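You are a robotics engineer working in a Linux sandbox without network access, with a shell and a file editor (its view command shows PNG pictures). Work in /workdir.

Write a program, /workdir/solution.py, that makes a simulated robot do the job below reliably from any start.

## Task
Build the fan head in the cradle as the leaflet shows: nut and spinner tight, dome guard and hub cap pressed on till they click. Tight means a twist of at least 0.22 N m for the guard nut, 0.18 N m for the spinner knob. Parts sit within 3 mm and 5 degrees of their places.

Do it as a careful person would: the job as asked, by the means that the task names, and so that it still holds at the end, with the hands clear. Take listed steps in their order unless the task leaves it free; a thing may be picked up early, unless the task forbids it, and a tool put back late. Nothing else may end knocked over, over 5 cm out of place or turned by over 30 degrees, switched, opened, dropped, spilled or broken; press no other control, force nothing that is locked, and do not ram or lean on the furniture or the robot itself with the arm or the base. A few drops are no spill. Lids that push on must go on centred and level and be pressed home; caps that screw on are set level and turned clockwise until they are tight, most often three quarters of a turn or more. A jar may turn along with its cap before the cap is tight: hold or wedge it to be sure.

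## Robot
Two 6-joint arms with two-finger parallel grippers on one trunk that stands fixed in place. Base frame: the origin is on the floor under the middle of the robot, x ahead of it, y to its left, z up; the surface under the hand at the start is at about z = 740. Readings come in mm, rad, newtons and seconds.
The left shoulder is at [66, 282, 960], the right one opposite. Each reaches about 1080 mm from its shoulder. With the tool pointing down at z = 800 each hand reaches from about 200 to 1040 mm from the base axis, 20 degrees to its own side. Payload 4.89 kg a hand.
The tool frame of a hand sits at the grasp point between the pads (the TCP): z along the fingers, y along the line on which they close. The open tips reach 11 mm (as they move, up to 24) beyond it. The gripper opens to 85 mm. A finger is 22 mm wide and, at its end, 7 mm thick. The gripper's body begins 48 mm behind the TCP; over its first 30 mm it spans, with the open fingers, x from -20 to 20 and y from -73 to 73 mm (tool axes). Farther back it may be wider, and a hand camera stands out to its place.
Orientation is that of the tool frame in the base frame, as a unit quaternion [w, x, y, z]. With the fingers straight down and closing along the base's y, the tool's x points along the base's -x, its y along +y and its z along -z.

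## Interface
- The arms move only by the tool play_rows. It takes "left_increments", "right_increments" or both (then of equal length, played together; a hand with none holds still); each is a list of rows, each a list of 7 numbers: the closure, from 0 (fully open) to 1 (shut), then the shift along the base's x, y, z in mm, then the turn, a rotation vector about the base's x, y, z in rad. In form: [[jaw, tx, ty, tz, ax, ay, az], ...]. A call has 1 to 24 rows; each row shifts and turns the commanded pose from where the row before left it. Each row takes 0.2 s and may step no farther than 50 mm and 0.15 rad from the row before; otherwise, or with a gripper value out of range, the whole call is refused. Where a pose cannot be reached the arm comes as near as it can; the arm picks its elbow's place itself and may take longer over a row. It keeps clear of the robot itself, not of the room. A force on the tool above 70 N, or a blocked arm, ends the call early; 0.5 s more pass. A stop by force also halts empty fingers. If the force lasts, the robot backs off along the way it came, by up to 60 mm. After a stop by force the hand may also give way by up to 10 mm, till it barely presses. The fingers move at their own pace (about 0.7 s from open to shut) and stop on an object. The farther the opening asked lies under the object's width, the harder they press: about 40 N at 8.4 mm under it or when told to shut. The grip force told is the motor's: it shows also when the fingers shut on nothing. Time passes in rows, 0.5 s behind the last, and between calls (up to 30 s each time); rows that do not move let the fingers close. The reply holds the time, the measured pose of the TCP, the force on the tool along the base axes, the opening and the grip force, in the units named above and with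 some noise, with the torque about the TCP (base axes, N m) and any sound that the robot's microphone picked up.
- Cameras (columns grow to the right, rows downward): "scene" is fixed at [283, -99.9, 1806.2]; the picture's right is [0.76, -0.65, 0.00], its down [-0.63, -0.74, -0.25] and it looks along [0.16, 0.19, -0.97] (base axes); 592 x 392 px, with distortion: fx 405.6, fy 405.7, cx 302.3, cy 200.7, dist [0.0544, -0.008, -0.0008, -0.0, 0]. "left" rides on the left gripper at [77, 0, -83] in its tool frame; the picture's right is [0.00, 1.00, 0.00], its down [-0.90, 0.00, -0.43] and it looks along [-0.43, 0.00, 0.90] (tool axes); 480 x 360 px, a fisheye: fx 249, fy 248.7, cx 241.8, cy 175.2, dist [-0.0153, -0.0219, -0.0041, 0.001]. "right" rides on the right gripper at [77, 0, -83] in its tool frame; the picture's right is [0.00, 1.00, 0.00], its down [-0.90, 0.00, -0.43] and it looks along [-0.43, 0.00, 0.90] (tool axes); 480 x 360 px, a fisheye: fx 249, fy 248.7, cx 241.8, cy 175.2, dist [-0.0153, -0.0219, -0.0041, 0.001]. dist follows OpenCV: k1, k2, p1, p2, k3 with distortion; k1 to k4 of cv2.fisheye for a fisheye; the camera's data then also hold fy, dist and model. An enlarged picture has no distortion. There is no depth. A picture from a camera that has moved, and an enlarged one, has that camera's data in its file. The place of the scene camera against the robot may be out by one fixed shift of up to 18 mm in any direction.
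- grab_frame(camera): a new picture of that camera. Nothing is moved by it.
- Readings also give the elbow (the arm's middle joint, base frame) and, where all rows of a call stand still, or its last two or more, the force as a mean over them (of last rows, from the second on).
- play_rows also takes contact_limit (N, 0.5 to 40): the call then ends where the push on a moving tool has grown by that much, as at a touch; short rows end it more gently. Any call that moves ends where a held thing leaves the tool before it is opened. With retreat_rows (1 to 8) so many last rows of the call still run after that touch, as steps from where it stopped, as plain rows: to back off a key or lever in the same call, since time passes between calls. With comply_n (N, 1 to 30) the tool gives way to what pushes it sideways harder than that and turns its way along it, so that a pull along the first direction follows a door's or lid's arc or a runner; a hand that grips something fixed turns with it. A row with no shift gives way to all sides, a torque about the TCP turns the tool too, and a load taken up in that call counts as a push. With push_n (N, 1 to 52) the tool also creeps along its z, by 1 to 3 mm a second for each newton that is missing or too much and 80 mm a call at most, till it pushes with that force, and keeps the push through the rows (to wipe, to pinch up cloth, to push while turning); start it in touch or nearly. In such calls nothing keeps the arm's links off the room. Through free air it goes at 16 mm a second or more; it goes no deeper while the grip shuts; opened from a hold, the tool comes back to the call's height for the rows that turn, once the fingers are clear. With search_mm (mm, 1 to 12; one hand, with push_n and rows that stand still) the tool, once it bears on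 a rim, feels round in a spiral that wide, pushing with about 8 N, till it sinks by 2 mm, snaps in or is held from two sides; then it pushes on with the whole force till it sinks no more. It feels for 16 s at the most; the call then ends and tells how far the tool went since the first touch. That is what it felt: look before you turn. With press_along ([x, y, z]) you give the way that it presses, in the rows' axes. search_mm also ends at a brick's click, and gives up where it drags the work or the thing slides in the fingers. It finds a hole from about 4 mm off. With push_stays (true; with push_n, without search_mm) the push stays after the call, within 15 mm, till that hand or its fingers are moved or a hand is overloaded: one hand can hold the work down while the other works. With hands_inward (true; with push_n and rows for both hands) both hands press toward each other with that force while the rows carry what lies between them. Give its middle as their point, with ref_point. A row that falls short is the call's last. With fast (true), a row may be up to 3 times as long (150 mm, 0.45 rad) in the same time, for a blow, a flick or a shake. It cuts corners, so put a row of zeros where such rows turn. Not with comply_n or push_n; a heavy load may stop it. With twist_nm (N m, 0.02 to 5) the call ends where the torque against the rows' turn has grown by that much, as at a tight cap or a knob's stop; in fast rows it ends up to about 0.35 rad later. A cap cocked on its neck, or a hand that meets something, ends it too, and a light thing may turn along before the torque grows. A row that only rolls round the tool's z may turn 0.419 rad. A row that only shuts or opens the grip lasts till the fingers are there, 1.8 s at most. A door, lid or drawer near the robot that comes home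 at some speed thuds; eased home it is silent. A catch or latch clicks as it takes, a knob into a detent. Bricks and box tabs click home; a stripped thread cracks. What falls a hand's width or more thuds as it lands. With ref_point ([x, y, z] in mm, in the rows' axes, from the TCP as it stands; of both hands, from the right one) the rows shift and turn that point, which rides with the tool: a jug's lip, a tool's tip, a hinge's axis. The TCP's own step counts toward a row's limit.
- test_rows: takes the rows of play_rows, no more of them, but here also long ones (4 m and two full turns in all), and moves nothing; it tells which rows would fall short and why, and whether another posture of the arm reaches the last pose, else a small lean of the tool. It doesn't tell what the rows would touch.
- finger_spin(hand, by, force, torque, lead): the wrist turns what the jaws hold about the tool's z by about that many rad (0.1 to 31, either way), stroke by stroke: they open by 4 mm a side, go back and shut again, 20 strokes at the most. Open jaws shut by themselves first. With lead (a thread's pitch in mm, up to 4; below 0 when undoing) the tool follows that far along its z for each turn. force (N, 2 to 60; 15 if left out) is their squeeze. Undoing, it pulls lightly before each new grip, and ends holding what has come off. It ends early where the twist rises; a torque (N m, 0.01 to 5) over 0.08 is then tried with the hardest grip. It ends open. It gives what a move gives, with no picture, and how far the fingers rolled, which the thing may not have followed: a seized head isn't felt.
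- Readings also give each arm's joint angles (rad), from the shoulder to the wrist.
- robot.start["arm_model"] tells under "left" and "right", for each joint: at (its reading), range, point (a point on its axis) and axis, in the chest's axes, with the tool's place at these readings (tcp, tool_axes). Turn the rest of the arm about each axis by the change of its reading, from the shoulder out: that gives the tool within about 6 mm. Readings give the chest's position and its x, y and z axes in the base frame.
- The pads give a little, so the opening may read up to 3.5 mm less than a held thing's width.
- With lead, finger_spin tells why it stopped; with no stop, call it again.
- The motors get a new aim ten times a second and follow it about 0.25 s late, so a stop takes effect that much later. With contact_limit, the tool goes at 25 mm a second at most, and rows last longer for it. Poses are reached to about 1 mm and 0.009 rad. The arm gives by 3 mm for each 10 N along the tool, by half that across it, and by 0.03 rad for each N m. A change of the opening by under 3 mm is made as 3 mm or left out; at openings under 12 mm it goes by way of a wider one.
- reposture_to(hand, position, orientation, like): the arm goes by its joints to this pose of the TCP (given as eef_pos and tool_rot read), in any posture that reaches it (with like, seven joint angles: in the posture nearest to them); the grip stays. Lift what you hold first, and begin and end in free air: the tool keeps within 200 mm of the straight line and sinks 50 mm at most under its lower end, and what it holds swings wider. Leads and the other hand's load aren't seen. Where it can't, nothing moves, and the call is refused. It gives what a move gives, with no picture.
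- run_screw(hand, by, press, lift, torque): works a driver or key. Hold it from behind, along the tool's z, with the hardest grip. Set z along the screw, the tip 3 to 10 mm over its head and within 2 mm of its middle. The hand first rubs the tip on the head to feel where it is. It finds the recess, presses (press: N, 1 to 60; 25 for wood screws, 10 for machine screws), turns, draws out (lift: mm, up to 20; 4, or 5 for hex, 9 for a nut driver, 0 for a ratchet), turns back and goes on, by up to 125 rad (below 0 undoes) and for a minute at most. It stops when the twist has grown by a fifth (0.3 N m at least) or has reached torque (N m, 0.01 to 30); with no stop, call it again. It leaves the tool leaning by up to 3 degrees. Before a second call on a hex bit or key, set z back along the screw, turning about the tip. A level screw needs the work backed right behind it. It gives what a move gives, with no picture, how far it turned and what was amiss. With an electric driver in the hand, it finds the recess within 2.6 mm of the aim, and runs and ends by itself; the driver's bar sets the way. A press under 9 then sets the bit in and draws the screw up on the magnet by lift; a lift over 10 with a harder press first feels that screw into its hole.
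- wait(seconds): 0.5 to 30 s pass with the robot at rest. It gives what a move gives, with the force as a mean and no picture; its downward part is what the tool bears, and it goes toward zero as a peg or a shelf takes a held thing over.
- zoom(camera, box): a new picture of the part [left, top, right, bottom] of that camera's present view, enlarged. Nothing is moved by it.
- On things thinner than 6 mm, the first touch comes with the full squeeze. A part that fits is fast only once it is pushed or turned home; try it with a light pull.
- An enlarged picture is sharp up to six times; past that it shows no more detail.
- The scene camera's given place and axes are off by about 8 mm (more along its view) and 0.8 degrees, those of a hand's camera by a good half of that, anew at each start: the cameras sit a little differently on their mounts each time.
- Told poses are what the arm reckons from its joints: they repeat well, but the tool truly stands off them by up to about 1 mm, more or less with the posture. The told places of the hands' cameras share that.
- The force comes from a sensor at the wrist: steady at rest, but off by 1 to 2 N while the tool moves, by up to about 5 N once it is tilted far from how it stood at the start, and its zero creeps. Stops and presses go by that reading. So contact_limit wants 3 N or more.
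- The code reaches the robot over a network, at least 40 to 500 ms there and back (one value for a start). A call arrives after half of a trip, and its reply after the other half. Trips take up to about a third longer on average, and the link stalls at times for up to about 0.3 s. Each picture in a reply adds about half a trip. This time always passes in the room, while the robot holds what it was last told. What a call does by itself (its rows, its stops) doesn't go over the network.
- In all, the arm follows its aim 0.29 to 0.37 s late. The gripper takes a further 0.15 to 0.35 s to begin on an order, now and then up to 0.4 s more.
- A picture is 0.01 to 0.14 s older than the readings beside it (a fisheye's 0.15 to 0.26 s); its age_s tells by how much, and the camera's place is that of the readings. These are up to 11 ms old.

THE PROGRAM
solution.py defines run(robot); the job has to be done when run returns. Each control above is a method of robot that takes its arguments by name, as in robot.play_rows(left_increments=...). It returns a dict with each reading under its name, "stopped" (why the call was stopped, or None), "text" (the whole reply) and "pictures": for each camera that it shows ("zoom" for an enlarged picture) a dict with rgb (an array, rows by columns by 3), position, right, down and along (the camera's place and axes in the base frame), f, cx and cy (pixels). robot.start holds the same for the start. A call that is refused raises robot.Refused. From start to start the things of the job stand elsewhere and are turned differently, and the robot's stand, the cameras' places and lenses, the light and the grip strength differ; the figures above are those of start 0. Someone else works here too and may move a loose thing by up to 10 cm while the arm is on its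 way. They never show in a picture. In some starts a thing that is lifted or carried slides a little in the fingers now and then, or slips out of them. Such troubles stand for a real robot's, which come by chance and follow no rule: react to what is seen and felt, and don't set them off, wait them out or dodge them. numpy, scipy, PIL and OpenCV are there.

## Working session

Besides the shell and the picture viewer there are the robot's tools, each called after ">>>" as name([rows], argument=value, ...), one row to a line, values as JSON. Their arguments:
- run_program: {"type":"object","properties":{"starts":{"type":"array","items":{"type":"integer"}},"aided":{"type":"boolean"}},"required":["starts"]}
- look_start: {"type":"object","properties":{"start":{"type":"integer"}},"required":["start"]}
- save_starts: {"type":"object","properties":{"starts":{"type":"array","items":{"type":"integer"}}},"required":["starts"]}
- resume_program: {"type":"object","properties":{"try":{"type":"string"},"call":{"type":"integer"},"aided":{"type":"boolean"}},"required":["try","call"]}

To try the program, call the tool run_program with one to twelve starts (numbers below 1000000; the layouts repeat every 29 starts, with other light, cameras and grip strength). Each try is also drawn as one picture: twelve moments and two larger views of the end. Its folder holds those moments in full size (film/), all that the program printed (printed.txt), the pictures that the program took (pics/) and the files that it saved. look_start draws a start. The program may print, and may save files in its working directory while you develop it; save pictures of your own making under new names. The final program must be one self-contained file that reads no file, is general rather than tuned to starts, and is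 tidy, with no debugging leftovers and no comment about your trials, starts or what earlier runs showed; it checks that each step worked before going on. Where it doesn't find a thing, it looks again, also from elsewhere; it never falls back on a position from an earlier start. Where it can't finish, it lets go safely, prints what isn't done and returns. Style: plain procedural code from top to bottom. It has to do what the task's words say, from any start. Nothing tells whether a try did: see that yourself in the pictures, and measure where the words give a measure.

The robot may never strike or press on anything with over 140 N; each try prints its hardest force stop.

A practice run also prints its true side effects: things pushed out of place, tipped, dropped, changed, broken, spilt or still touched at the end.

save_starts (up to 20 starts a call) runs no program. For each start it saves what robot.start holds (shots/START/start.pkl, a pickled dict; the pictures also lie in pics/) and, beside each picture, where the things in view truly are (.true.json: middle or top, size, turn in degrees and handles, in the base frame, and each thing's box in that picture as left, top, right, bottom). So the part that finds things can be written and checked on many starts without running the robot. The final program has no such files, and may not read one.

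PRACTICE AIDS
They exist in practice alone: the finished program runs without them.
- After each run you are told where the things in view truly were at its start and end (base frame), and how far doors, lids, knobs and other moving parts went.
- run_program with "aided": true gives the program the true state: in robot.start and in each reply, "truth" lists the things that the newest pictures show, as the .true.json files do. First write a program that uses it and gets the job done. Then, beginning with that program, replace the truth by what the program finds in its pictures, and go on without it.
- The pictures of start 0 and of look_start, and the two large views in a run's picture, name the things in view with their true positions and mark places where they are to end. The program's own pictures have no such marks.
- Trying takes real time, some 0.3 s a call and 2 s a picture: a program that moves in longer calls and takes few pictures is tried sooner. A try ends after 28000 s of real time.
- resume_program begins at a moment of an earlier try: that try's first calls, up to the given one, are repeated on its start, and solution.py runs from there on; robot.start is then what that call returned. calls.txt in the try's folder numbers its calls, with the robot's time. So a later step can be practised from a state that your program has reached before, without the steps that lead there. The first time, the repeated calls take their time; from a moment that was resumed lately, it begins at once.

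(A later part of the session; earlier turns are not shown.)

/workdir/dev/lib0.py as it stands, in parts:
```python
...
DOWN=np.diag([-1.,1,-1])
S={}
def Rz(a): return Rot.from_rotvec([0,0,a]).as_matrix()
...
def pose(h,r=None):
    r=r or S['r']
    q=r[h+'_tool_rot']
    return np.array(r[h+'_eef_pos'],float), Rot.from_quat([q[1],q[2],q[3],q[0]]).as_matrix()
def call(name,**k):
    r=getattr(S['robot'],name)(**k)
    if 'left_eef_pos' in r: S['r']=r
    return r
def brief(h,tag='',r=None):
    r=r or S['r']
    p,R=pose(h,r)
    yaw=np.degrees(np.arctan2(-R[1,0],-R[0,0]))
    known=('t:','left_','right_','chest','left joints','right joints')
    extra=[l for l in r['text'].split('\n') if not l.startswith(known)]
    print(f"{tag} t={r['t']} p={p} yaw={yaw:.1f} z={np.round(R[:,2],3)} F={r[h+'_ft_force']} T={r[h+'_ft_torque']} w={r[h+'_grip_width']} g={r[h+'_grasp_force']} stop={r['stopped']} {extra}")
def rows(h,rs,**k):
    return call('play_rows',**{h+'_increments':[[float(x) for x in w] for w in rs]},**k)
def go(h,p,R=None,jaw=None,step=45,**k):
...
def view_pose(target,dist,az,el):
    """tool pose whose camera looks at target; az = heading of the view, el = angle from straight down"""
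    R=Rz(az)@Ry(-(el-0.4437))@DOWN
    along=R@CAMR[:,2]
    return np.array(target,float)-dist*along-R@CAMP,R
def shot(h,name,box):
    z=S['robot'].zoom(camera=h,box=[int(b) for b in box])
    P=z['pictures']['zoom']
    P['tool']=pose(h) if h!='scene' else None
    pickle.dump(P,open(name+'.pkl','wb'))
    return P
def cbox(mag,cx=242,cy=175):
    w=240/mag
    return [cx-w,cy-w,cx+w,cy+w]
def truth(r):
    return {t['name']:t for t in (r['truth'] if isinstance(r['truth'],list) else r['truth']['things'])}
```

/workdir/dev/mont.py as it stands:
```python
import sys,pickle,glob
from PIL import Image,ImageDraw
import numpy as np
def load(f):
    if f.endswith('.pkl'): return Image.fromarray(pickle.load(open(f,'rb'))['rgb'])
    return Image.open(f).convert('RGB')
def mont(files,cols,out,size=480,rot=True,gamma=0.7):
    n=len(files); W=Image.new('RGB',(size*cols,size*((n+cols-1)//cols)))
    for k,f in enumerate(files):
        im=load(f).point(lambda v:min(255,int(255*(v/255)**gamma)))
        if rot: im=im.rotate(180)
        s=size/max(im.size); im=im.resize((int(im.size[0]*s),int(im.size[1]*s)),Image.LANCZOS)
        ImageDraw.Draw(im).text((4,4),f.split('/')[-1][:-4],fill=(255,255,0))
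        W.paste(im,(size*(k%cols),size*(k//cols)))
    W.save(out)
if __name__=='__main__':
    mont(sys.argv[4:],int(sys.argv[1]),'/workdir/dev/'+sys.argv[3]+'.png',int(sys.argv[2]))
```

View /workdir/dev/m1.png

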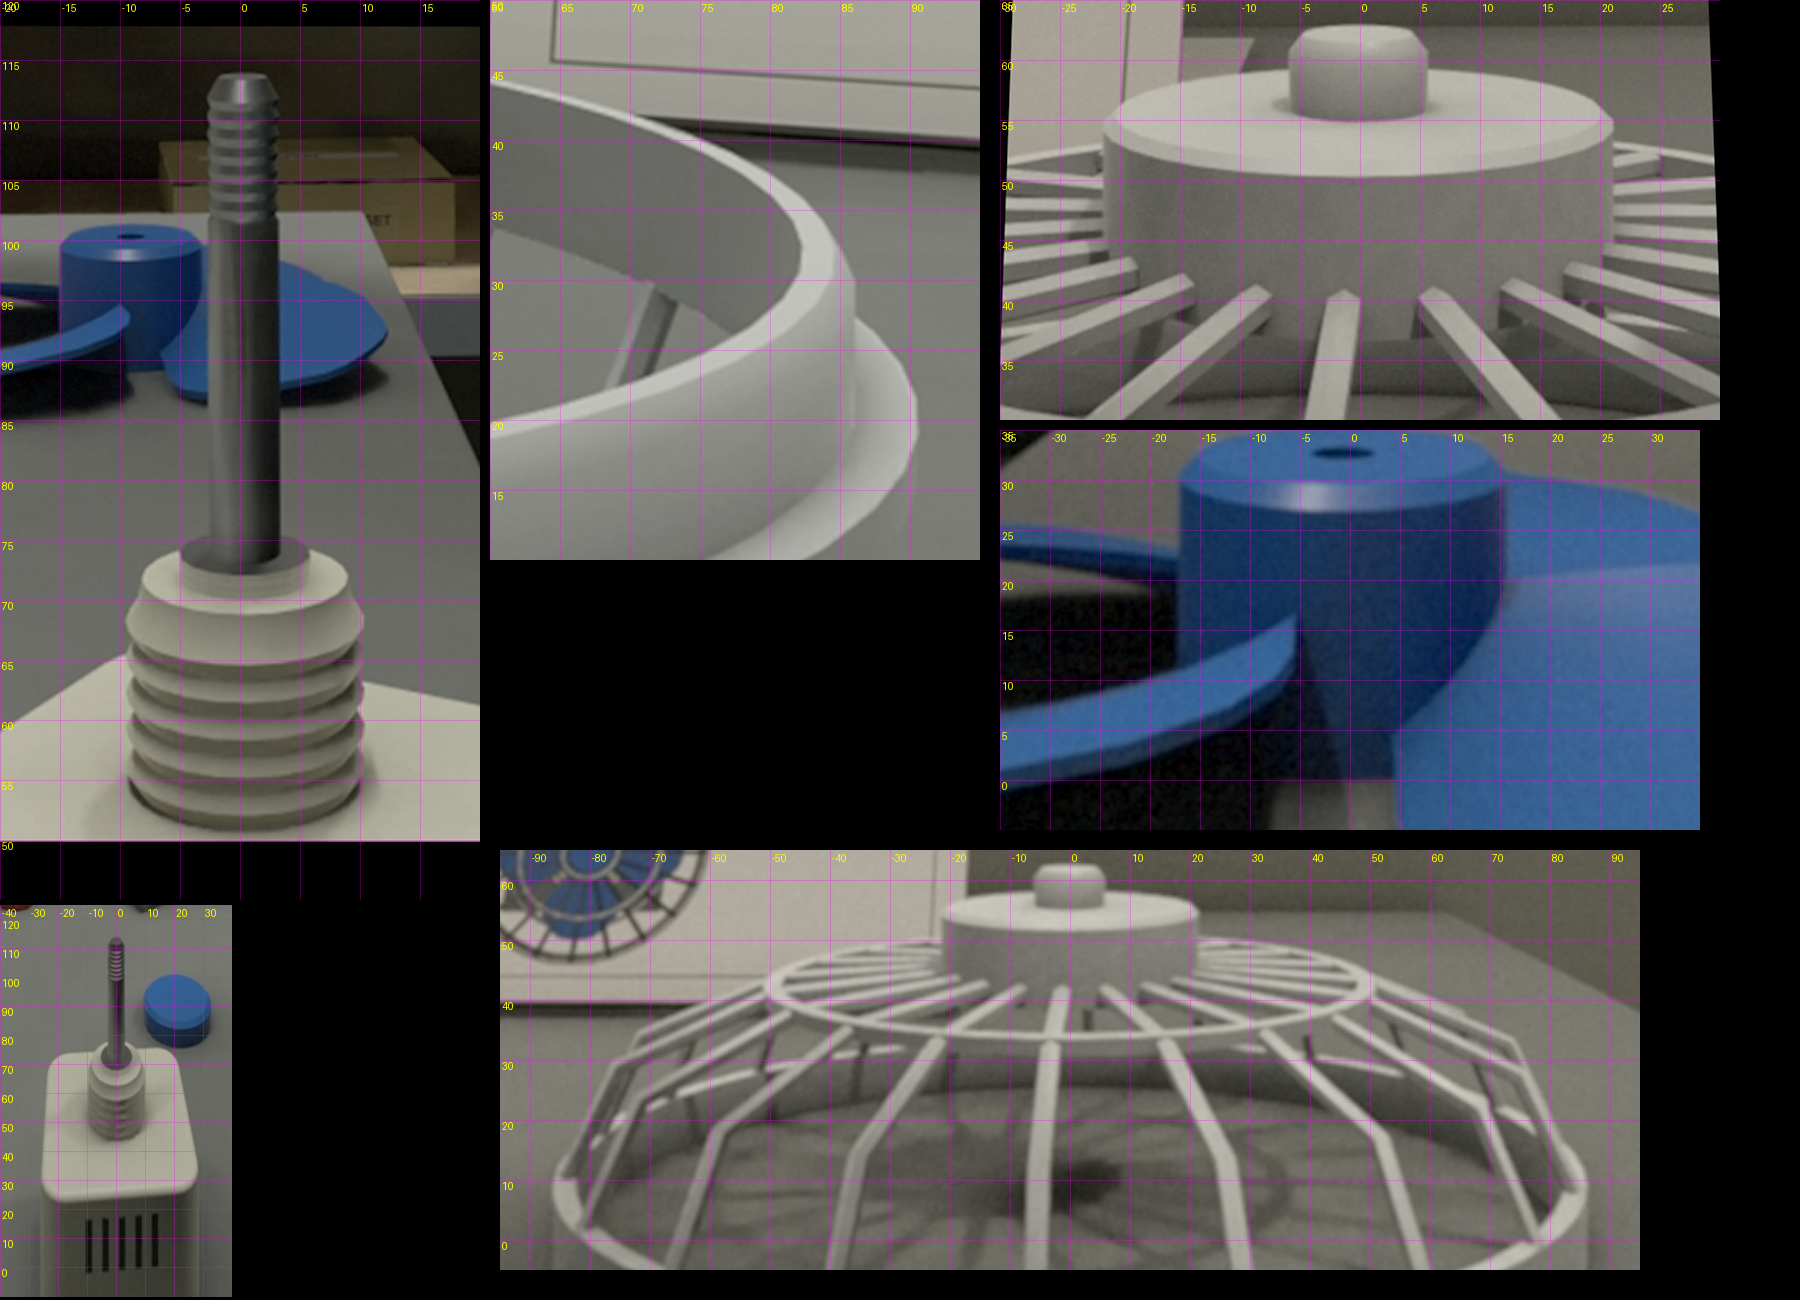

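```bash
cd /workdir; cat >> dev/lib0.py <<'E'
def grip(h,jaw):
    S[h+'jaw']=jaw
    return rows(h,[[jaw,0,0,0,0,0,0]])
def jaw_for(w): return float(np.clip(1-w/85.,0,1))
def fine(h,p,R,n=4):
    go(h,p,R)
    for i in range(n):
        p1,R1=pose(h)
        if np.linalg.norm(p1-p)<0.25 and Rot.from_matrix(R@R1.T).magnitude()<0.004: break
        go(h,p,R)
def down(h,dz,limit,step=2,**k):
    n=int(min(24,np.ceil(dz/step)))
    return rows(h,[[S[h+'jaw'],0,0,-dz/n,0,0,0]]*n,contact_limit=limit,**k)
def tr(*names):
    for c in ('scene',):
        r=S['robot'].grab_frame(camera=c)
    T=truth(r)
    for n in names: print('   TRUE',T.get(n))
    return T
def side(h,name,c,d,az,el,mags):
    p,R=view_pose(c,d,az,el)
    p0,_=pose(h)
    go(h,[p0[0],p0[1],max(p0[2],1000)])
    go(h,[p[0],p[1],max(p[2],1000)],R)
    go(h,p,R); go(h,p,R)
    for m in mags: shot(h,f'{name}_{m}',cbox(m))
E
cat > dev/e3.py <<'E'
def run(robot):
    S['robot']=robot; S['r']=robot.start
    h='left'
    p=np.array([600.,150,800])
    go(h,[600,150,1000],DOWN)
    for i in range(6):
        go(h,p,DOWN); brief(h,'conv')
    for i in range(3):
        rows(h,[[0,0,0,0,0,0,0]]*2); brief(h,'still')
    for i in range(3):
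        rows(h,[[0,0.3,0,0,0,0,0]]); brief(h,'+0.3x')
    for jaw in (0,0.25,0.5,0.65,0.8,0.95):
        grip(h,jaw); go(h,[600,150,772],DOWN); brief(h,f'jaw {jaw}')
        down(h,24,3,step=1); brief(h,'touch')
        call('wait',seconds=0.5); brief(h,'wait')
        go(h,[600,150,790],DOWN)
    go(h,[600,150,950],DOWN)
    side('right','watch',[490,-30,800],300,1.57,1.2,[3])
    R=Rz(np.radians(149-180))@DOWN
    go(h,[296.5,147.7,900],R,jaw_for(50))
    shot(h,'motor_pre',cbox(2))
    fine(h,[296.5,147.7,740+82],R); brief(h,'at motor')
    grip(h,1); brief(h,'grip')
    go(h,[296.5,147.7,900],R); brief(h,'lift')
    shot(h,'motor_held',cbox(1.5,242,250)); tr('fan motor')
    go(h,[489.5,-30,900],DOWN)
    fine(h,[489.5,-30,740+82+36],DOWN); brief(h,'above'); tr('fan motor')
    shot(h,'motor_above',cbox(1.5,242,250)); shot('right','w1',cbox(3))
    down(h,36,8); brief(h,'down'); tr('fan motor')
    shot('right','w2',cbox(3))
    grip(h,jaw_for(45)); brief(h,'open'); 
    go(h,[489.5,-30,950],DOWN); tr('fan motor')
    shot('right','w3',cbox(3))
E
cat dev/lib0.py dev/e3.py > solution.py
```

```text
(no output)
```

>>> run_program(starts=[0], aided=true)

```text
start 0: the program crashed; ended at 80 s after 59 calls; force stops 0; side effects: fan motor is still touched; picture: runs/007_start0/film.png
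truly, at the start (base frame, mm): fan motor middle [297.0, 148.0, 797.0], turned 149.0 degrees; bowl guard middle [477.0, 260.0, 759.0], turned -166.0 degrees; fan impeller middle [311.0, -207.0, 754.0], turned -37.0 degrees; guard nut middle [308.0, 288.0, 746.0], turned -143.0 degrees; spinner knob middle [509.0, 89.0, 748.0], turned 122.0 degrees; dome guard middle [551.0, -219.0, 769.0], turned -57.0 degrees; hub cap middle [365.0, 62.0, 746.0], turned 141.0 degrees; leaflet middle [808.0, 19.0, 873.0], turned -91.0 degrees; blue plug middle [485.0, 471.0, 747.0], turned -90.0 degrees; green plug middle [430.0, 471.0, 747.0], turned -90.0 degrees; red plug middle [375.0, 459.0, 747.0], turned -90.0 degrees
truly, at the end (base frame, mm): fan motor middle [296.0, 147.0, 876.0], turned 149.0 degrees; bowl guard middle [477.0, 260.0, 759.0], turned -166.0 degrees; fan impeller middle [311.0, -207.0, 754.0], turned -37.0 degrees; guard nut middle [308.0, 288.0, 746.0], turned -143.0 degrees; spinner knob middle [509.0, 89.0, 748.0], turned 122.0 degrees; dome guard middle [551.0, -219.0, 769.0], turned -57.0 degrees; hub cap middle [365.0, 62.0, 746.0], turned 141.0 degrees; yellow plug middle [320.0, 459.0, 747.0], turned -90.0 degrees; red plug middle [375.0, 459.0, 747.0], turned -90.0 degrees; green plug middle [430.0, 471.0, 747.0], turned -90.0 degrees; leaflet middle [808.0, 19.0, 873.0], turned -91.0 degrees; blue plug middle [485.0, 471.0, 747.0], turned -90.0 degrees
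T=[0.01, 0.04, 0.02] w=17.2 g=0.1 stop=None []
touch t=52.1 p=[600.2 149.8 763.8] yaw=-0.2 z=[-0.    -0.004 -1.   ] F=[1.1, -0.2, 0.3] T=[0.03, 0.12, 0.0] w=17.2 g=0.1 stop=stopped in row 11 (left hand): the force on the tool changed by as much as was asked; the commanded pose now lies on the row's line, as far along as the tool got ["stopped in row 11 (left hand): the force on the tool changed by as much as was asked; the commanded pose now lies on the row's line, as far along as the tool got"]
wait t=53.2 p=[600.2 149.8 763.8] yaw=-0.2 z=[-0.    -0.004 -1.   ] F=[0.9, 0.0, 0.0] T=[0.01, 0.12, 0.0] w=17.2 g=0.0 stop=None []
jaw 0.95 t=56.4 p=[599.9 150.3 772.1] yaw=-0.2 z=[-0.    -0.006 -1.   ] F=[-0.5, 0.6, -0.2] T=[-0.08, -0.07, 0.01] w=4.8 g=0.0 stop=None []
touch t=59.1 p=[599.6 150.4 763.8] yaw=-0.2 z=[-0.    -0.006 -1.   ] F=[0.2, 0.4, 1.4] T=[-0.06, 0.04, 0.01] w=4.8 g=0.2 stop=stopped in row 10 (left hand): the force on the tool changed by as much as was asked; the commanded pose now lies on the row's line, as far along as the tool got ["stopped in row 10 (left hand): the force on the tool changed by as much as was asked; the commanded pose now lies on the row's line, as far along as the tool got"]
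wait t=60.2 p=[599.6 150.4 763.8] yaw=-0.2 z=[-0.    -0.006 -1.   ] F=[0.3, 0.5, 1.3] T=[-0.06, 0.03, 0.01] w=4.8 g=0.1 stop=None []
at motor t=76.9 p=[296.9 147.5 821.6] yaw=-31.1 z=[ 0.001  0.004 -1.   ] F=[-0.2, 0.5, 0.0] T=[-0.06, -0.03, 0.0] w=50.0 g=0.1 stop=None []
grip t=78.5 p=[296.5 147.1 821.7] yaw=-31.1 z=[-0.004  0.001 -1.   ] F=[0.2, -0.9, 0.2] T=[0.04, 0.08, 0.0] w=19.6 g=39.6 stop=None []
lift t=79.6 p=[295.9 147.7 900.4] yaw=-31.1 z=[ 0.001 -0.002 -1.   ] F=[0.3, 0.6, -4.4] T=[-0.08, 0.05, -0.01] w=19.6 g=39.5 stop=None []
Traceback (most recent call last):
  File "solution.py", line 106, in run
    shot(h,'motor_held',cbox(1.5,242,250)); tr('fan motor')
    ~~~~^^^^^^^^^^^^^^^^^^^^^^^^^^^^^^^^^^
  File "solution.py", line 46, in shot
    z=S['robot'].zoom(camera=h,box=[int(b) for b in box])
Refused: 410 is not a number from 0 to 360
```

```bash
cd /workdir; cut -c1-170 runs/007_start0/printed.txt | head -32; tail -3 runs/007_start0/calls.txt
```

```text
conv t=3.3 p=[600.7 150.7 800.6] yaw=0.1 z=[-0.002 -0.004 -1.   ] F=[0.4, 0.1, 0.2] T=[-0.01, 0.05, 0.01] w=85.2 g=0.0 stop=None []
conv t=4.2 p=[599.8 150.2 800.9] yaw=-0.3 z=[ 0.004  0.002 -1.   ] F=[0.9, 0.2, 0.5] T=[-0.02, 0.14, 0.0] w=85.2 g=0.0 stop=None []
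conv t=5.2 p=[600.6 149.8 799.6] yaw=0.2 z=[ 0.004  0.002 -1.   ] F=[0.6, 0.1, -0.4] T=[-0.01, 0.08, -0.01] w=85.2 g=0.1 stop=None []
conv t=6.1 p=[599.3 149.7 799.7] yaw=-0.2 z=[-0.004 -0.006 -1.   ] F=[0.8, 0.1, -0.2] T=[0.0, 0.12, 0.0] w=85.2 g=0.0 stop=None []
conv t=7.1 p=[600.  150.6 799.4] yaw=0.3 z=[ 0.002  0.    -1.   ] F=[0.8, -0.4, 0.6] T=[0.07, 0.12, 0.01] w=85.2 g=0.1 stop=None []
conv t=8.0 p=[600.8 149.6 800.7] yaw=-0.2 z=[ 0.004  0.002 -1.   ] F=[0.8, 0.0, 0.1] T=[0.0, 0.12, 0.01] w=85.2 g=0.0 stop=None []
still t=9.2 p=[600.8 149.6 800.7] yaw=-0.2 z=[ 0.004  0.002 -1.   ] F=[0.9, -0.1, 0.0] T=[0.02, 0.13, 0.0] w=85.2 g=0.0 stop=None []
still t=10.3 p=[600.8 149.6 800.7] yaw=-0.2 z=[ 0.004  0.002 -1.   ] F=[0.6, 0.0, 0.0] T=[0.0, 0.09, 0.01] w=85.2 g=0.0 stop=None []
still t=11.5 p=[600.8 149.6 800.7] yaw=-0.2 z=[ 0.004  0.002 -1.   ] F=[0.9, 0.0, -0.1] T=[0.01, 0.13, 0.01] w=85.2 g=0.0 stop=None []
+0.3x t=12.4 p=[600.8 149.6 800.7] yaw=-0.2 z=[ 0.004  0.002 -1.   ] F=[0.5, 0.1, -0.1] T=[0.0, 0.07, 0.0] w=85.2 g=0.0 stop=None []
+0.3x t=13.4 p=[600.8 149.6 800.7] yaw=-0.2 z=[ 0.004  0.002 -1.   ] F=[0.8, 0.0, -0.2] T=[0.0, 0.11, 0.01] w=85.2 g=0.2 stop=None []
+0.3x t=14.3 p=[600.8 149.6 800.7] yaw=-0.2 z=[ 0.004  0.002 -1.   ] F=[0.7, 0.0, -0.2] T=[0.01, 0.11, 0.0] w=85.2 g=0.0 stop=None []
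jaw 0 t=16.2 p=[600.2 150.2 772.3] yaw=-0.2 z=[-0.01  0.   -1.  ] F=[0.3, 0.5, -0.4] T=[-0.05, 0.04, 0.02] w=85.2 g=0.1 stop=None []
touch t=21.6 p=[600.4 150.3 750.4] yaw=-0.2 z=[-0.008  0.    -1.   ] F=[0.1, -0.3, 0.8] T=[0.06, 0.01, 0.01] w=85.2 g=0.1 stop=stopped in row 24 (left hand): the force on
wait t=22.7 p=[600.5 150.3 750.5] yaw=-0.2 z=[-0.008  0.    -1.   ] F=[0.1, -0.1, 0.2] T=[0.02, 0.02, 0.01] w=85.2 g=0.1 stop=None []
jaw 0.25 t=26.2 p=[600.6 150.4 772.3] yaw=-0.2 z=[-0.002 -0.006 -1.   ] F=[-0.2, -0.1, -0.6] T=[0.02, -0.02, 0.01] w=64.4 g=0.1 stop=None []
touch t=30.2 p=[600.7 150.5 757.4] yaw=-0.1 z=[-0.002 -0.004 -1.   ] F=[-0.1, 0.4, 0.5] T=[-0.05, -0.01, 0.02] w=64.4 g=0.3 stop=stopped in row 17 (left hand): the force 
wait t=31.3 p=[600.8 150.5 757.4] yaw=-0.1 z=[-0.002 -0.004 -1.   ] F=[0.0, 0.6, 0.3] T=[-0.08, -0.01, 0.01] w=64.4 g=0.1 stop=None []
jaw 0.5 t=34.6 p=[599.6 149.5 772.6] yaw=-0.1 z=[-0.008  0.002 -1.   ] F=[0.6, 0.0, 0.7] T=[0.0, 0.09, 0.02] w=42.3 g=0.2 stop=None []
touch t=37.8 p=[599.7 149.9 761.5] yaw=-0.1 z=[-0.006  0.002 -1.   ] F=[1.0, -0.3, 0.3] T=[0.04, 0.13, 0.01] w=42.3 g=0.0 stop=stopped in row 13 (left hand): the force on
wait t=38.9 p=[599.7 149.9 761.5] yaw=-0.1 z=[-0.006  0.002 -1.   ] F=[0.9, -0.6, 0.0] T=[0.08, 0.14, 0.01] w=42.3 g=0.0 stop=None []
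jaw 0.65 t=42.1 p=[600.4 149.9 771.8] yaw=0.2 z=[ 0.    -0.004 -1.   ] F=[0.3, 0.1, 0.2] T=[-0.02, 0.04, 0.01] w=29.2 g=0.0 stop=None []
touch t=44.9 p=[600.2 150.1 763. ] yaw=0.2 z=[ 0.002 -0.004 -1.   ] F=[0.5, 0.5, 1.0] T=[-0.07, 0.08, 0.01] w=29.2 g=0.0 stop=stopped in row 11 (left hand): the force on 
wait t=46.0 p=[600.2 150.1 763. ] yaw=0.2 z=[ 0.002 -0.004 -1.   ] F=[0.4, 0.4, 0.6] T=[-0.05, 0.06, 0.02] w=29.2 g=0.2 stop=None []
jaw 0.8 t=49.3 p=[600.3 149.8 771.7] yaw=-0.2 z=[-0.    -0.004 -1.   ] F=[0.3, 0.0, -0.2] T=[0.01, 0.04, 0.02] w=17.2 g=0.1 stop=None []
touch t=52.1 p=[600.2 149.8 763.8] yaw=-0.2 z=[-0.    -0.004 -1.   ] F=[1.1, -0.2, 0.3] T=[0.03, 0.12, 0.0] w=17.2 g=0.1 stop=stopped in row 11 (left hand): the force on 
wait t=53.2 p=[600.2 149.8 763.8] yaw=-0.2 z=[-0.    -0.004 -1.   ] F=[0.9, 0.0, 0.0] T=[0.01, 0.12, 0.0] w=17.2 g=0.0 stop=None []
jaw 0.95 t=56.4 p=[599.9 150.3 772.1] yaw=-0.2 z=[-0.    -0.006 -1.   ] F=[-0.5, 0.6, -0.2] T=[-0.08, -0.07, 0.01] w=4.8 g=0.0 stop=None []
touch t=59.1 p=[599.6 150.4 763.8] yaw=-0.2 z=[-0.    -0.006 -1.   ] F=[0.2, 0.4, 1.4] T=[-0.06, 0.04, 0.01] w=4.8 g=0.2 stop=stopped in row 10 (left hand): the force on 
wait t=60.2 p=[599.6 150.4 763.8] yaw=-0.2 z=[-0.    -0.006 -1.   ] F=[0.3, 0.5, 1.3] T=[-0.06, 0.03, 0.01] w=4.8 g=0.1 stop=None []
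at motor t=76.9 p=[296.9 147.5 821.6] yaw=-31.1 z=[ 0.001  0.004 -1.   ] F=[-0.2, 0.5, 0.0] T=[-0.06, -0.03, 0.0] w=50.0 g=0.1 stop=None []
grip t=78.5 p=[296.5 147.1 821.7] yaw=-31.1 z=[-0.004  0.001 -1.   ] F=[0.2, -0.9, 0.2] T=[0.04, 0.08, 0.0] w=19.6 g=39.6 stop=None []
56 76.9 s play_rows
57 78.5 s play_rows
58 79.6 s play_rows
```

```bash
cd /workdir; python3 - <<'E'
s=open('dev/lib0.py').read()
s=s.replace("box=[int(b) for b in box])","box=[int(np.clip(b,0,m)) for b,m in zip(box,(480,360,480,360) if h!='scene' else (592,392,592,392))])")
s=s.replace(" stop={r['stopped']} {extra}"," {[e[:230] for e in extra] or ''}")
open('dev/lib0.py','w').write(s)
E
cat > dev/e4.py <<'E'
def run(robot):
    S['robot']=robot; S['r']=robot.start
    h='left'
    c,Rc=pose(h)
    np.set_printoptions(precision=2,suppress=True)
    def mv(d,n=1,rv=(0,0,0),pad=0,**k):
        nonlocal c,Rc
        d=np.array(d,float); rv=np.array(rv,float)
        rows(h,[[0,*(d/n),*(rv/n)]]*n+[[0]*7]*pad,**k); c=c+d; Rc=Rot.from_rotvec(rv).as_matrix()@Rc
        p,R=pose(h); print(d,n,pad,k,'err',p-c,np.round(1000*Rot.from_matrix(R@Rc.T).as_rotvec()))
    mv([0,-100,-150],5)
    for i in range(6): mv([0.3,0,0])
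    for i in range(4): mv([0.6,0,0])
    for i in range(4): mv([1,0,0])
    for i in range(4): mv([0,0,-2])
    for i in range(4): mv([0,0,-10],2)
    for i in range(6): mv([0,0,10*(-1)**i],2)
    for i in range(4): mv([0,0,10*(-1)**i],2,pad=4)
    for i in range(4): mv([0,0,-4],8,contact_limit=10)
    for i in range(4): mv([0,0,0],1,rv=[0,0,0.05])
    for i in range(4): mv([0,0,0],1,rv=[0.005,0,0])
    for i in range(4): mv([0,20*(-1)**i,0],1)
E
cat dev/lib0.py dev/e4.py > solution.py
```

```text
(no output)
```

>>> run_program(starts=[0], aided=true)

```text
start 0: the program ran to its end; ended at 59 s after 49 calls; force stops 0; side effects: none; picture: runs/008_start0/film.png
truly, at the start (base frame, mm): fan motor middle [297.0, 148.0, 797.0], turned 149.0 degrees; bowl guard middle [477.0, 260.0, 759.0], turned -166.0 degrees; fan impeller middle [311.0, -207.0, 754.0], turned -37.0 degrees; guard nut middle [308.0, 288.0, 746.0], turned -143.0 degrees; spinner knob middle [509.0, 89.0, 748.0], turned 122.0 degrees; dome guard middle [551.0, -219.0, 769.0], turned -57.0 degrees; hub cap middle [365.0, 62.0, 746.0], turned 141.0 degrees; leaflet middle [808.0, 19.0, 873.0], turned -91.0 degrees; blue plug middle [485.0, 471.0, 747.0], turned -90.0 degrees; green plug middle [430.0, 471.0, 747.0], turned -90.0 degrees; red plug middle [375.0, 459.0, 747.0], turned -90.0 degrees
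truly, at the end (base frame, mm): fan motor middle [297.0, 148.0, 797.0], turned 149.0 degrees; bowl guard middle [477.0, 260.0, 759.0], turned -166.0 degrees; fan impeller middle [311.0, -207.0, 754.0], turned -37.0 degrees; guard nut middle [308.0, 288.0, 746.0], turned -143.0 degrees; spinner knob middle [509.0, 89.0, 748.0], turned 122.0 degrees; dome guard middle [551.0, -219.0, 769.0], turned -57.0 degrees; hub cap middle [365.0, 62.0, 746.0], turned 141.0 degrees; leaflet middle [808.0, 19.0, 873.0], turned -91.0 degrees; blue plug middle [485.0, 471.0, 747.0], turned -90.0 degrees; green plug middle [430.0, 471.0, 747.0], turned -90.0 degrees; red plug middle [375.0, 459.0, 747.0], turned -90.0 degrees; yellow plug middle [320.0, 459.0, 747.0], turned -90.0 degrees
 ] 1 0 {} err [-0.2  0.2  0. ] [0. 0. 0.]
[0.3 0.  0. ] 1 0 {} err [-0.5  0.2  0. ] [0. 0. 0.]
[0.3 0.  0. ] 1 0 {} err [-0.8  0.2  0. ] [0. 0. 0.]
[0.3 0.  0. ] 1 0 {} err [0.1 0.1 0. ] [0. 0. 0.]
[0.6 0.  0. ] 1 0 {} err [-0.6  0.1  0.1] [0. 0. 0.]
[0.6 0.  0. ] 1 0 {} err [0.  0.2 0.2] [0. 0. 0.]
[0.6 0.  0. ] 1 0 {} err [-0.6  0.2  0.2] [0. 0. 0.]
[0.6 0.  0. ] 1 0 {} err [0.5 0.2 0.1] [0. 0. 0.]
[1. 0. 0.] 1 0 {} err [-0.6  0.2  0.1] [0. 0. 0.]
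[1. 0. 0.] 1 0 {} err [-0.2  0.3  0.2] [0. 0. 0.]
[1. 0. 0.] 1 0 {} err [-0.4 -0.4  0.1] [0. 0. 0.]
[1. 0. 0.] 1 0 {} err [ 0.  -0.2  0.1] [0. 0. 0.]
[ 0.  0. -2.] 1 0 {} err [-0.2 -0.3  0.1] [0. 0. 0.]
[ 0.  0. -2.] 1 0 {} err [ 0.  -0.3  0. ] [0. 0. 0.]
[ 0.  0. -2.] 1 0 {} err [ 0.2 -0.5  0. ] [0. 0. 0.]
[ 0.  0. -2.] 1 0 {} err [ 0.  -0.6 -0.2] [0. 0. 0.]
[  0.   0. -10.] 2 0 {} err [-0.1 -0.5 -0.2] [0. 0. 0.]
[  0.   0. -10.] 2 0 {} err [-0.6 -0.   0.4] [0. 0. 0.]
[  0.   0. -10.] 2 0 {} err [-0.8  0.3  0. ] [0. 0. 0.]
[  0.   0. -10.] 2 0 {} err [-0.3 -0.1  0.1] [0. 0. 0.]
[ 0.  0. 10.] 2 0 {} err [-0.6  0.2 -0.3] [0. 0. 0.]
[  0.   0. -10.] 2 0 {} err [-0.4  0.1 -0.2] [0. 0. 0.]
[ 0.  0. 10.] 2 0 {} err [-0.6 -0.  -0.7] [0. 0. 0.]
[  0.   0. -10.] 2 0 {} err [-0.2  0.1  0.5] [0. 0. 0.]
[ 0.  0. 10.] 2 0 {} err [ 0.   0.7 -0.1] [0. 0. 0.]
[  0.   0. -10.] 2 0 {} err [-0.4  0.5  0.4] [0. 0. 0.]
[ 0.  0. 10.] 2 4 {} err [ 0.2 -0.1  0. ] [0. 0. 0.]
[  0.   0. -10.] 2 4 {} err [ 0.2 -0.2  0.2] [0. 0. 0.]
[ 0.  0. 10.] 2 4 {} err [ 0.  -0.2  0. ] [0. 0. 0.]
[  0.   0. -10.] 2 4 {} err [-0.1 -0.2  0. ] [0. 0. 0.]
[ 0.  0. -4.] 8 0 {'contact_limit': 10} err [-0.1 -0.3 -0.3] [0. 0. 0.]
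[ 0.  0. -4.] 8 0 {'contact_limit': 10} err [0.  0.2 0.4] [0. 0. 0.]
[ 0.  0. -4.] 8 0 {'contact_limit': 10} err [ 0.1  0.2 -0.4] [0. 0. 0.]
[ 0.  0. -4.] 8 0 {'contact_limit': 10} err [0.1 0.1 0.2] [0. 0. 0.]
[0. 0. 0.] 1 0 {} err [0.1 0.1 0.2] [ 0.  0. -2.]
[0. 0. 0.] 1 0 {} err [0.2 0.1 0.2] [0. 0. 0.]
[0. 0. 0.] 1 0 {} err [0.2 0.1 0.2] [0. 0. 0.]
[0. 0. 0.] 1 0 {} err [ 0.2 -0.   0.2] [ 0.  0. -2.]
[0. 0. 0.] 1 0 {} err [0.2 0.1 0.2] [-5.  0. -2.]
[0. 0. 0.] 1 0 {} err [ 0.2 -0.   0.3] [ 4.  1. -2.]
[0. 0. 0.] 1 0 {} err [ 0.2 -0.1  0.2] [-3.  1. -2.]
[0. 0. 0.] 1 0 {} err [-0.6  0.6  0.1] [-1. -6. -2.]
[ 0. 20.  0.] 1 0 {} err [-0.2  0.4 -0.2] [-1. -6. -2.]
[  0. -20.   0.] 1 0 {} err [0.2 0.1 0.1] [ 1. -4. -2.]
[ 0. 20.  0.] 1 0 {} err [ 0.2  0.3 -0.2] [-1. -6. -2.]
[  0. -20.   0.] 1 0 {} err [ 0.1 -0.1  0. ] [ 1. -4. -2.]
```

```bash
cd /workdir; head -20 runs/008_start0/printed.txt
```

```text
[   0. -100. -150.] 5 0 {} err [-0.4  0.1  0.2] [ 2.  2. -0.]
[0.3 0.  0. ] 1 0 {} err [-0.7  0.1  0.1] [0. 0. 0.]
[0.3 0.  0. ] 1 0 {} err [ 0.2  0.3 -0.1] [0. 0. 0.]
[0.3 0.  0. ] 1 0 {} err [-0.2  0.2  0. ] [0. 0. 0.]
[0.3 0.  0. ] 1 0 {} err [-0.5  0.2  0. ] [0. 0. 0.]
[0.3 0.  0. ] 1 0 {} err [-0.8  0.2  0. ] [0. 0. 0.]
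[0.3 0.  0. ] 1 0 {} err [0.1 0.1 0. ] [0. 0. 0.]
[0.6 0.  0. ] 1 0 {} err [-0.6  0.1  0.1] [0. 0. 0.]
[0.6 0.  0. ] 1 0 {} err [0.  0.2 0.2] [0. 0. 0.]
[0.6 0.  0. ] 1 0 {} err [-0.6  0.2  0.2] [0. 0. 0.]
[0.6 0.  0. ] 1 0 {} err [0.5 0.2 0.1] [0. 0. 0.]
[1. 0. 0.] 1 0 {} err [-0.6  0.2  0.1] [0. 0. 0.]
[1. 0. 0.] 1 0 {} err [-0.2  0.3  0.2] [0. 0. 0.]
[1. 0. 0.] 1 0 {} err [-0.4 -0.4  0.1] [0. 0. 0.]
[1. 0. 0.] 1 0 {} err [ 0.  -0.2  0.1] [0. 0. 0.]
[ 0.  0. -2.] 1 0 {} err [-0.2 -0.3  0.1] [0. 0. 0.]
[ 0.  0. -2.] 1 0 {} err [ 0.  -0.3  0. ] [0. 0. 0.]
[ 0.  0. -2.] 1 0 {} err [ 0.2 -0.5  0. ] [0. 0. 0.]
[ 0.  0. -2.] 1 0 {} err [ 0.  -0.6 -0.2] [0. 0. 0.]
[  0.   0. -10.] 2 0 {} err [-0.1 -0.5 -0.2] [0. 0. 0.]
```

```bash
cd /workdir; cat >> dev/lib0.py <<'E'
def init(robot):
    S['robot']=robot; S['r']=robot.start
    for h in ('left','right'):
        S[h+'c']=pose(h); S[h+'jaw']=0 if S['r'][h+'_grip_width']>84 else (1 if S['r'][h+'_grasp_force']>5 else jaw_for(S['r'][h+'_grip_width']))
def go(h,p,R=None,jaw=None,step=45,**k):
    p0,R0=S[h+'c']
    if R is None: R=R0
    if jaw is None: jaw=S.get(h+'jaw',0)
    S[h+'jaw']=jaw
    p=np.array(p,float)
    d=p-p0; rv=Rot.from_matrix(R@R0.T).as_rotvec()
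    n=int(max(np.ceil(np.linalg.norm(d)/step),np.ceil(np.linalg.norm(rv)/0.14),1))
    rs=[[jaw,*(d/n),*(rv/n)] for _ in range(n)]
    while rs:
        r=rows(h,rs[:24],**k); rs=rs[24:]
        if r['stopped']: break
    if r['stopped'] or 'out of reach' in r['text'] or k.get('push_n') or k.get('comply_n'):
        if 'contact_limit' in k and 'comply_n' not in k:
            e=d/np.linalg.norm(d); S[h+'c']=(p0+e*((pose(h)[0]-p0)@e),R)
        else: S[h+'c']=pose(h); print('RESYNC',r['stopped'])
    else:
        pm,Rm=pose(h); S[h+'c']=(p+0.3*(pm-p),Rot.from_rotvec(0.3*Rot.from_matrix(Rm@R.T).as_rotvec()).as_matrix()@R)
    return r
def down(h,dz,limit,step=3,**k):
    return go(h,S[h+'c'][0]-[0,0,dz],step=step,contact_limit=limit,**k)
def up(h,z):
    p=S[h+'c'][0]; return go(h,[p[0],p[1],z])
def push(h,N,n=3,**k):
    r=rows(h,[[S[h+'jaw'],0,0,0,0,0,0]]*n,push_n=N,**k); S[h+'c']=pose(h); return r
def spin(h,**k):
    r=call('finger_spin',hand=h,**k); S[h+'c']=pose(h); S[h+'jaw']=jaw_for(r[h+'_grip_width']); return r
def tr(*names):
    T=truth(S['robot'].grab_frame(camera='scene'))
    for n in names:
        t=T.get(n); print('   TRUE',n,t and (t['centre'],t['yaw'],t['tilt'],t['foot_top_z']))
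    return T
C=np.array([489.5,-30.])
E
cat > dev/e5.py <<'E'
def run(robot):
    init(robot)
    h='left'
    side('right','watch',[490,-30,810],300,1.57,1.2,[3])
    R=Rz(np.radians(149-180))@DOWN
    go(h,[296.5,147.7,900],R,jaw_for(50))
    go(h,[296.5,147.7,740+82],R); brief(h,'at motor')
    grip(h,1); brief(h,'grip')
    go(h,[296.5,147.7,900],R); brief(h,'lift')
    shot(h,'motor_held',[122,120,362,360]); tr('fan motor')
    go(h,[*C,900],DOWN)
    go(h,[*C,740+82+36],DOWN); brief(h,'above'); tr('fan motor')
    shot(h,'motor_above',[122,120,362,360]); shot('right','w1',cbox(3))
    down(h,36,8); brief(h,'down'); tr('fan motor')
    grip(h,jaw_for(45)); brief(h,'open'); 
    up(h,950); tr('fan motor')
    shot('right','w2',cbox(3))
    # bowl: pinch the rim on its +y side
    b=np.array([476.,259.5]); 
    go(h,[b[0],b[1]+80,900],DOWN,jaw_for(30))
    go(h,[b[0],b[1]+80,740+23.5+29.5],DOWN); brief(h,'at bowl')
    shot(h,'bowl_pre',[20,60,320,360])
    grip(h,1); brief(h,'grip'); tr('bowl guard')
    shot(h,'bowl_grip',[20,60,320,360])
    up(h,950); brief(h,'lift'); tr('bowl guard')
    shot(h,'bowl_held',[20,60,320,360])
    go(h,[C[0],C[1]+80,950]); brief(h,'over'); tr('bowl guard')
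    shot(h,'bowl_over',[20,60,320,360]); shot('right','w3',cbox(2))
    robot.grab_frame(camera='left')
E
cat dev/lib0.py dev/e5.py > solution.py
```

```text
(no output)
```

>>> run_program(starts=[0], aided=true)

```text
start 0: the program ran to its end; ended at 34 s after 36 calls; force stops 0; side effects: fan bowl is still touched; picture: runs/009_start0/film.png
truly, at the start (base frame, mm): fan motor middle [297.0, 148.0, 797.0], turned 149.0 degrees; bowl guard middle [477.0, 260.0, 759.0], turned -166.0 degrees; fan impeller middle [311.0, -207.0, 754.0], turned -37.0 degrees; guard nut middle [308.0, 288.0, 746.0], turned -143.0 degrees; spinner knob middle [509.0, 89.0, 748.0], turned 122.0 degrees; dome guard middle [551.0, -219.0, 769.0], turned -57.0 degrees; hub cap middle [365.0, 62.0, 746.0], turned 141.0 degrees; leaflet middle [808.0, 19.0, 873.0], turned -91.0 degrees; blue plug middle [485.0, 471.0, 747.0], turned -90.0 degrees; green plug middle [430.0, 471.0, 747.0], turned -90.0 degrees; red plug middle [375.0, 459.0, 747.0], turned -90.0 degrees
truly, at the end (base frame, mm): fan motor middle [490.0, -30.0, 805.0], turned -179.0 degrees; bowl guard middle [489.0, -29.0, 916.0], turned -166.0 degrees; fan impeller middle [311.0, -207.0, 754.0], turned -37.0 degrees; guard nut middle [308.0, 288.0, 746.0], turned -143.0 degrees; spinner knob middle [509.0, 89.0, 748.0], turned 122.0 degrees; dome guard middle [551.0, -219.0, 769.0], turned -57.0 degrees; hub cap middle [365.0, 62.0, 746.0], turned 141.0 degrees; leaflet middle [808.0, 19.0, 873.0], turned -91.0 degrees
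at motor t=10.9 p=[296.6 148.1 821.8] yaw=-31.1 z=[-0.003  0.003 -1.   ] F=[-0.1, 0.7, -0.7] T=[-0.11, -0.01, 0.01] w=50.3 g=0.1 
grip t=12.4 p=[296.7 148.1 821.8] yaw=-31.1 z=[-0.004  0.001 -1.   ] F=[0.2, 0.1, -0.1] T=[-0.08, -0.04, 0.01] w=19.6 g=39.8 
lift t=13.6 p=[296.7 147.7 899.6] yaw=-31.1 z=[-0.003  0.003 -1.   ] F=[0.2, -0.1, -4.8] T=[0.01, 0.04, -0.01] w=19.6 g=39.9 
   TRUE fan motor ([297.0, 147.0, 875.0], 149.0, 0, [818.0, 932.0])
above t=16.8 p=[490.2 -30.  858.2] yaw=0.3 z=[ 0.  0. -1.] F=[0.9, 0.9, -3.2] T=[-0.13, 0.14, 0.01] w=19.6 g=39.7 
   TRUE fan motor ([490.0, -31.0, 833.0], -179.0, 0, [776.0, 891.0])
down t=20.4 p=[490.3 -29.6 829.8] yaw=0.3 z=[-0.     0.002 -1.   ] F=[0.9, 0.8, -2.6] T=[0.01, 0.08, -0.01] w=19.6 g=39.8 ["stopped in row 12 (left hand): the force on the tool changed by as much as was asked; the commanded pose now lies on the row's line, as far along as the tool got"]
   TRUE fan motor ([490.0, -30.0, 805.0], -179.0, 0, [748.0, 862.0])
open t=22.1 p=[489.7 -30.2 829.9] yaw=0.3 z=[-0.     0.002 -1.   ] F=[0.5, 0.4, 0.3] T=[-0.07, 0.08, 0.02] w=45.2 g=0.1 
   TRUE fan motor ([490.0, -30.0, 805.0], -179.0, 0, [748.0, 862.0])
at bowl t=27.6 p=[476.3 339.4 793.1] yaw=-0.2 z=[-0.002 -0.004 -1.   ] F=[0.4, -0.4, 0.0] T=[0.04, 0.06, 0.01] w=29.9 g=0.0 
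grip t=29.1 p=[476.1 339.4 793. ] yaw=-0.2 z=[-0.    -0.004 -1.   ] F=[0.2, -0.3, 0.5] T=[0.05, 0.02, 0.02] w=3.6 g=35.9 
   TRUE bowl guard ([476.0, 260.0, 760.0], -166.0, 2, [738.0, 783.0])
lift t=31.0 p=[476.  339.5 950. ] yaw=-0.2 z=[-0.    -0.004 -1.   ] F=[0.1, 0.1, -1.1] T=[0.03, 0.02, 0.0] w=3.6 g=35.4 
   TRUE bowl guard ([476.0, 261.0, 917.0], -166.0, 1, [895.0, 938.0])
over t=33.5 p=[489.   49.7 950.1] yaw=-0.2 z=[-0.    -0.002 -1.   ] F=[0.1, 0.6, -0.7] T=[-0.06, 0.03, 0.02] w=3.6 g=35.3 
   TRUE bowl guard ([489.0, -30.0, 916.0], -166.0, 1, [895.0, 937.0])
```

```bash
cd /workdir/runs/009_start0; head -12 printed.txt; tail -1 calls.txt; python3 ../../dev/mont.py 3 500 m1 motor_held.pkl motor_above.pkl w1.pkl w2.pkl bowl_pre.pkl bowl_grip.pkl bowl_held.pkl bowl_over.pkl w3.pkl
```

```text
at motor t=10.9 p=[296.6 148.1 821.8] yaw=-31.1 z=[-0.003  0.003 -1.   ] F=[-0.1, 0.7, -0.7] T=[-0.11, -0.01, 0.01] w=50.3 g=0.1 
grip t=12.4 p=[296.7 148.1 821.8] yaw=-31.1 z=[-0.004  0.001 -1.   ] F=[0.2, 0.1, -0.1] T=[-0.08, -0.04, 0.01] w=19.6 g=39.8 
lift t=13.6 p=[296.7 147.7 899.6] yaw=-31.1 z=[-0.003  0.003 -1.   ] F=[0.2, -0.1, -4.8] T=[0.01, 0.04, -0.01] w=19.6 g=39.9 
   TRUE fan motor ([297.0, 147.0, 875.0], 149.0, 0, [818.0, 932.0])
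above t=16.8 p=[490.2 -30.  858.2] yaw=0.3 z=[ 0.  0. -1.] F=[0.9, 0.9, -3.2] T=[-0.13, 0.14, 0.01] w=19.6 g=39.7 
   TRUE fan motor ([490.0, -31.0, 833.0], -179.0, 0, [776.0, 891.0])
down t=20.4 p=[490.3 -29.6 829.8] yaw=0.3 z=[-0.     0.002 -1.   ] F=[0.9, 0.8, -2.6] T=[0.01, 0.08, -0.01] w=19.6 g=39.8 ["stopped in row 12 (left hand): the force on the tool changed by as much as was asked; the commanded pose now lies on the row's line, as far along as the tool got"]
   TRUE fan motor ([490.0, -30.0, 805.0], -179.0, 0, [748.0, 862.0])
open t=22.1 p=[489.7 -30.2 829.9] yaw=0.3 z=[-0.     0.002 -1.   ] F=[0.5, 0.4, 0.3] T=[-0.07, 0.08, 0.02] w=45.2 g=0.1 
   TRUE fan motor ([490.0, -30.0, 805.0], -179.0, 0, [748.0, 862.0])
at bowl t=27.6 p=[476.3 339.4 793.1] yaw=-0.2 z=[-0.002 -0.004 -1.   ] F=[0.4, -0.4, 0.0] T=[0.04, 0.06, 0.01] w=29.9 g=0.0 
grip t=29.1 p=[476.1 339.4 793. ] yaw=-0.2 z=[-0.    -0.004 -1.   ] F=[0.2, -0.3, 0.5] T=[0.05, 0.02, 0.02] w=3.6 g=35.9 
36 34.1 s grab_frame
```

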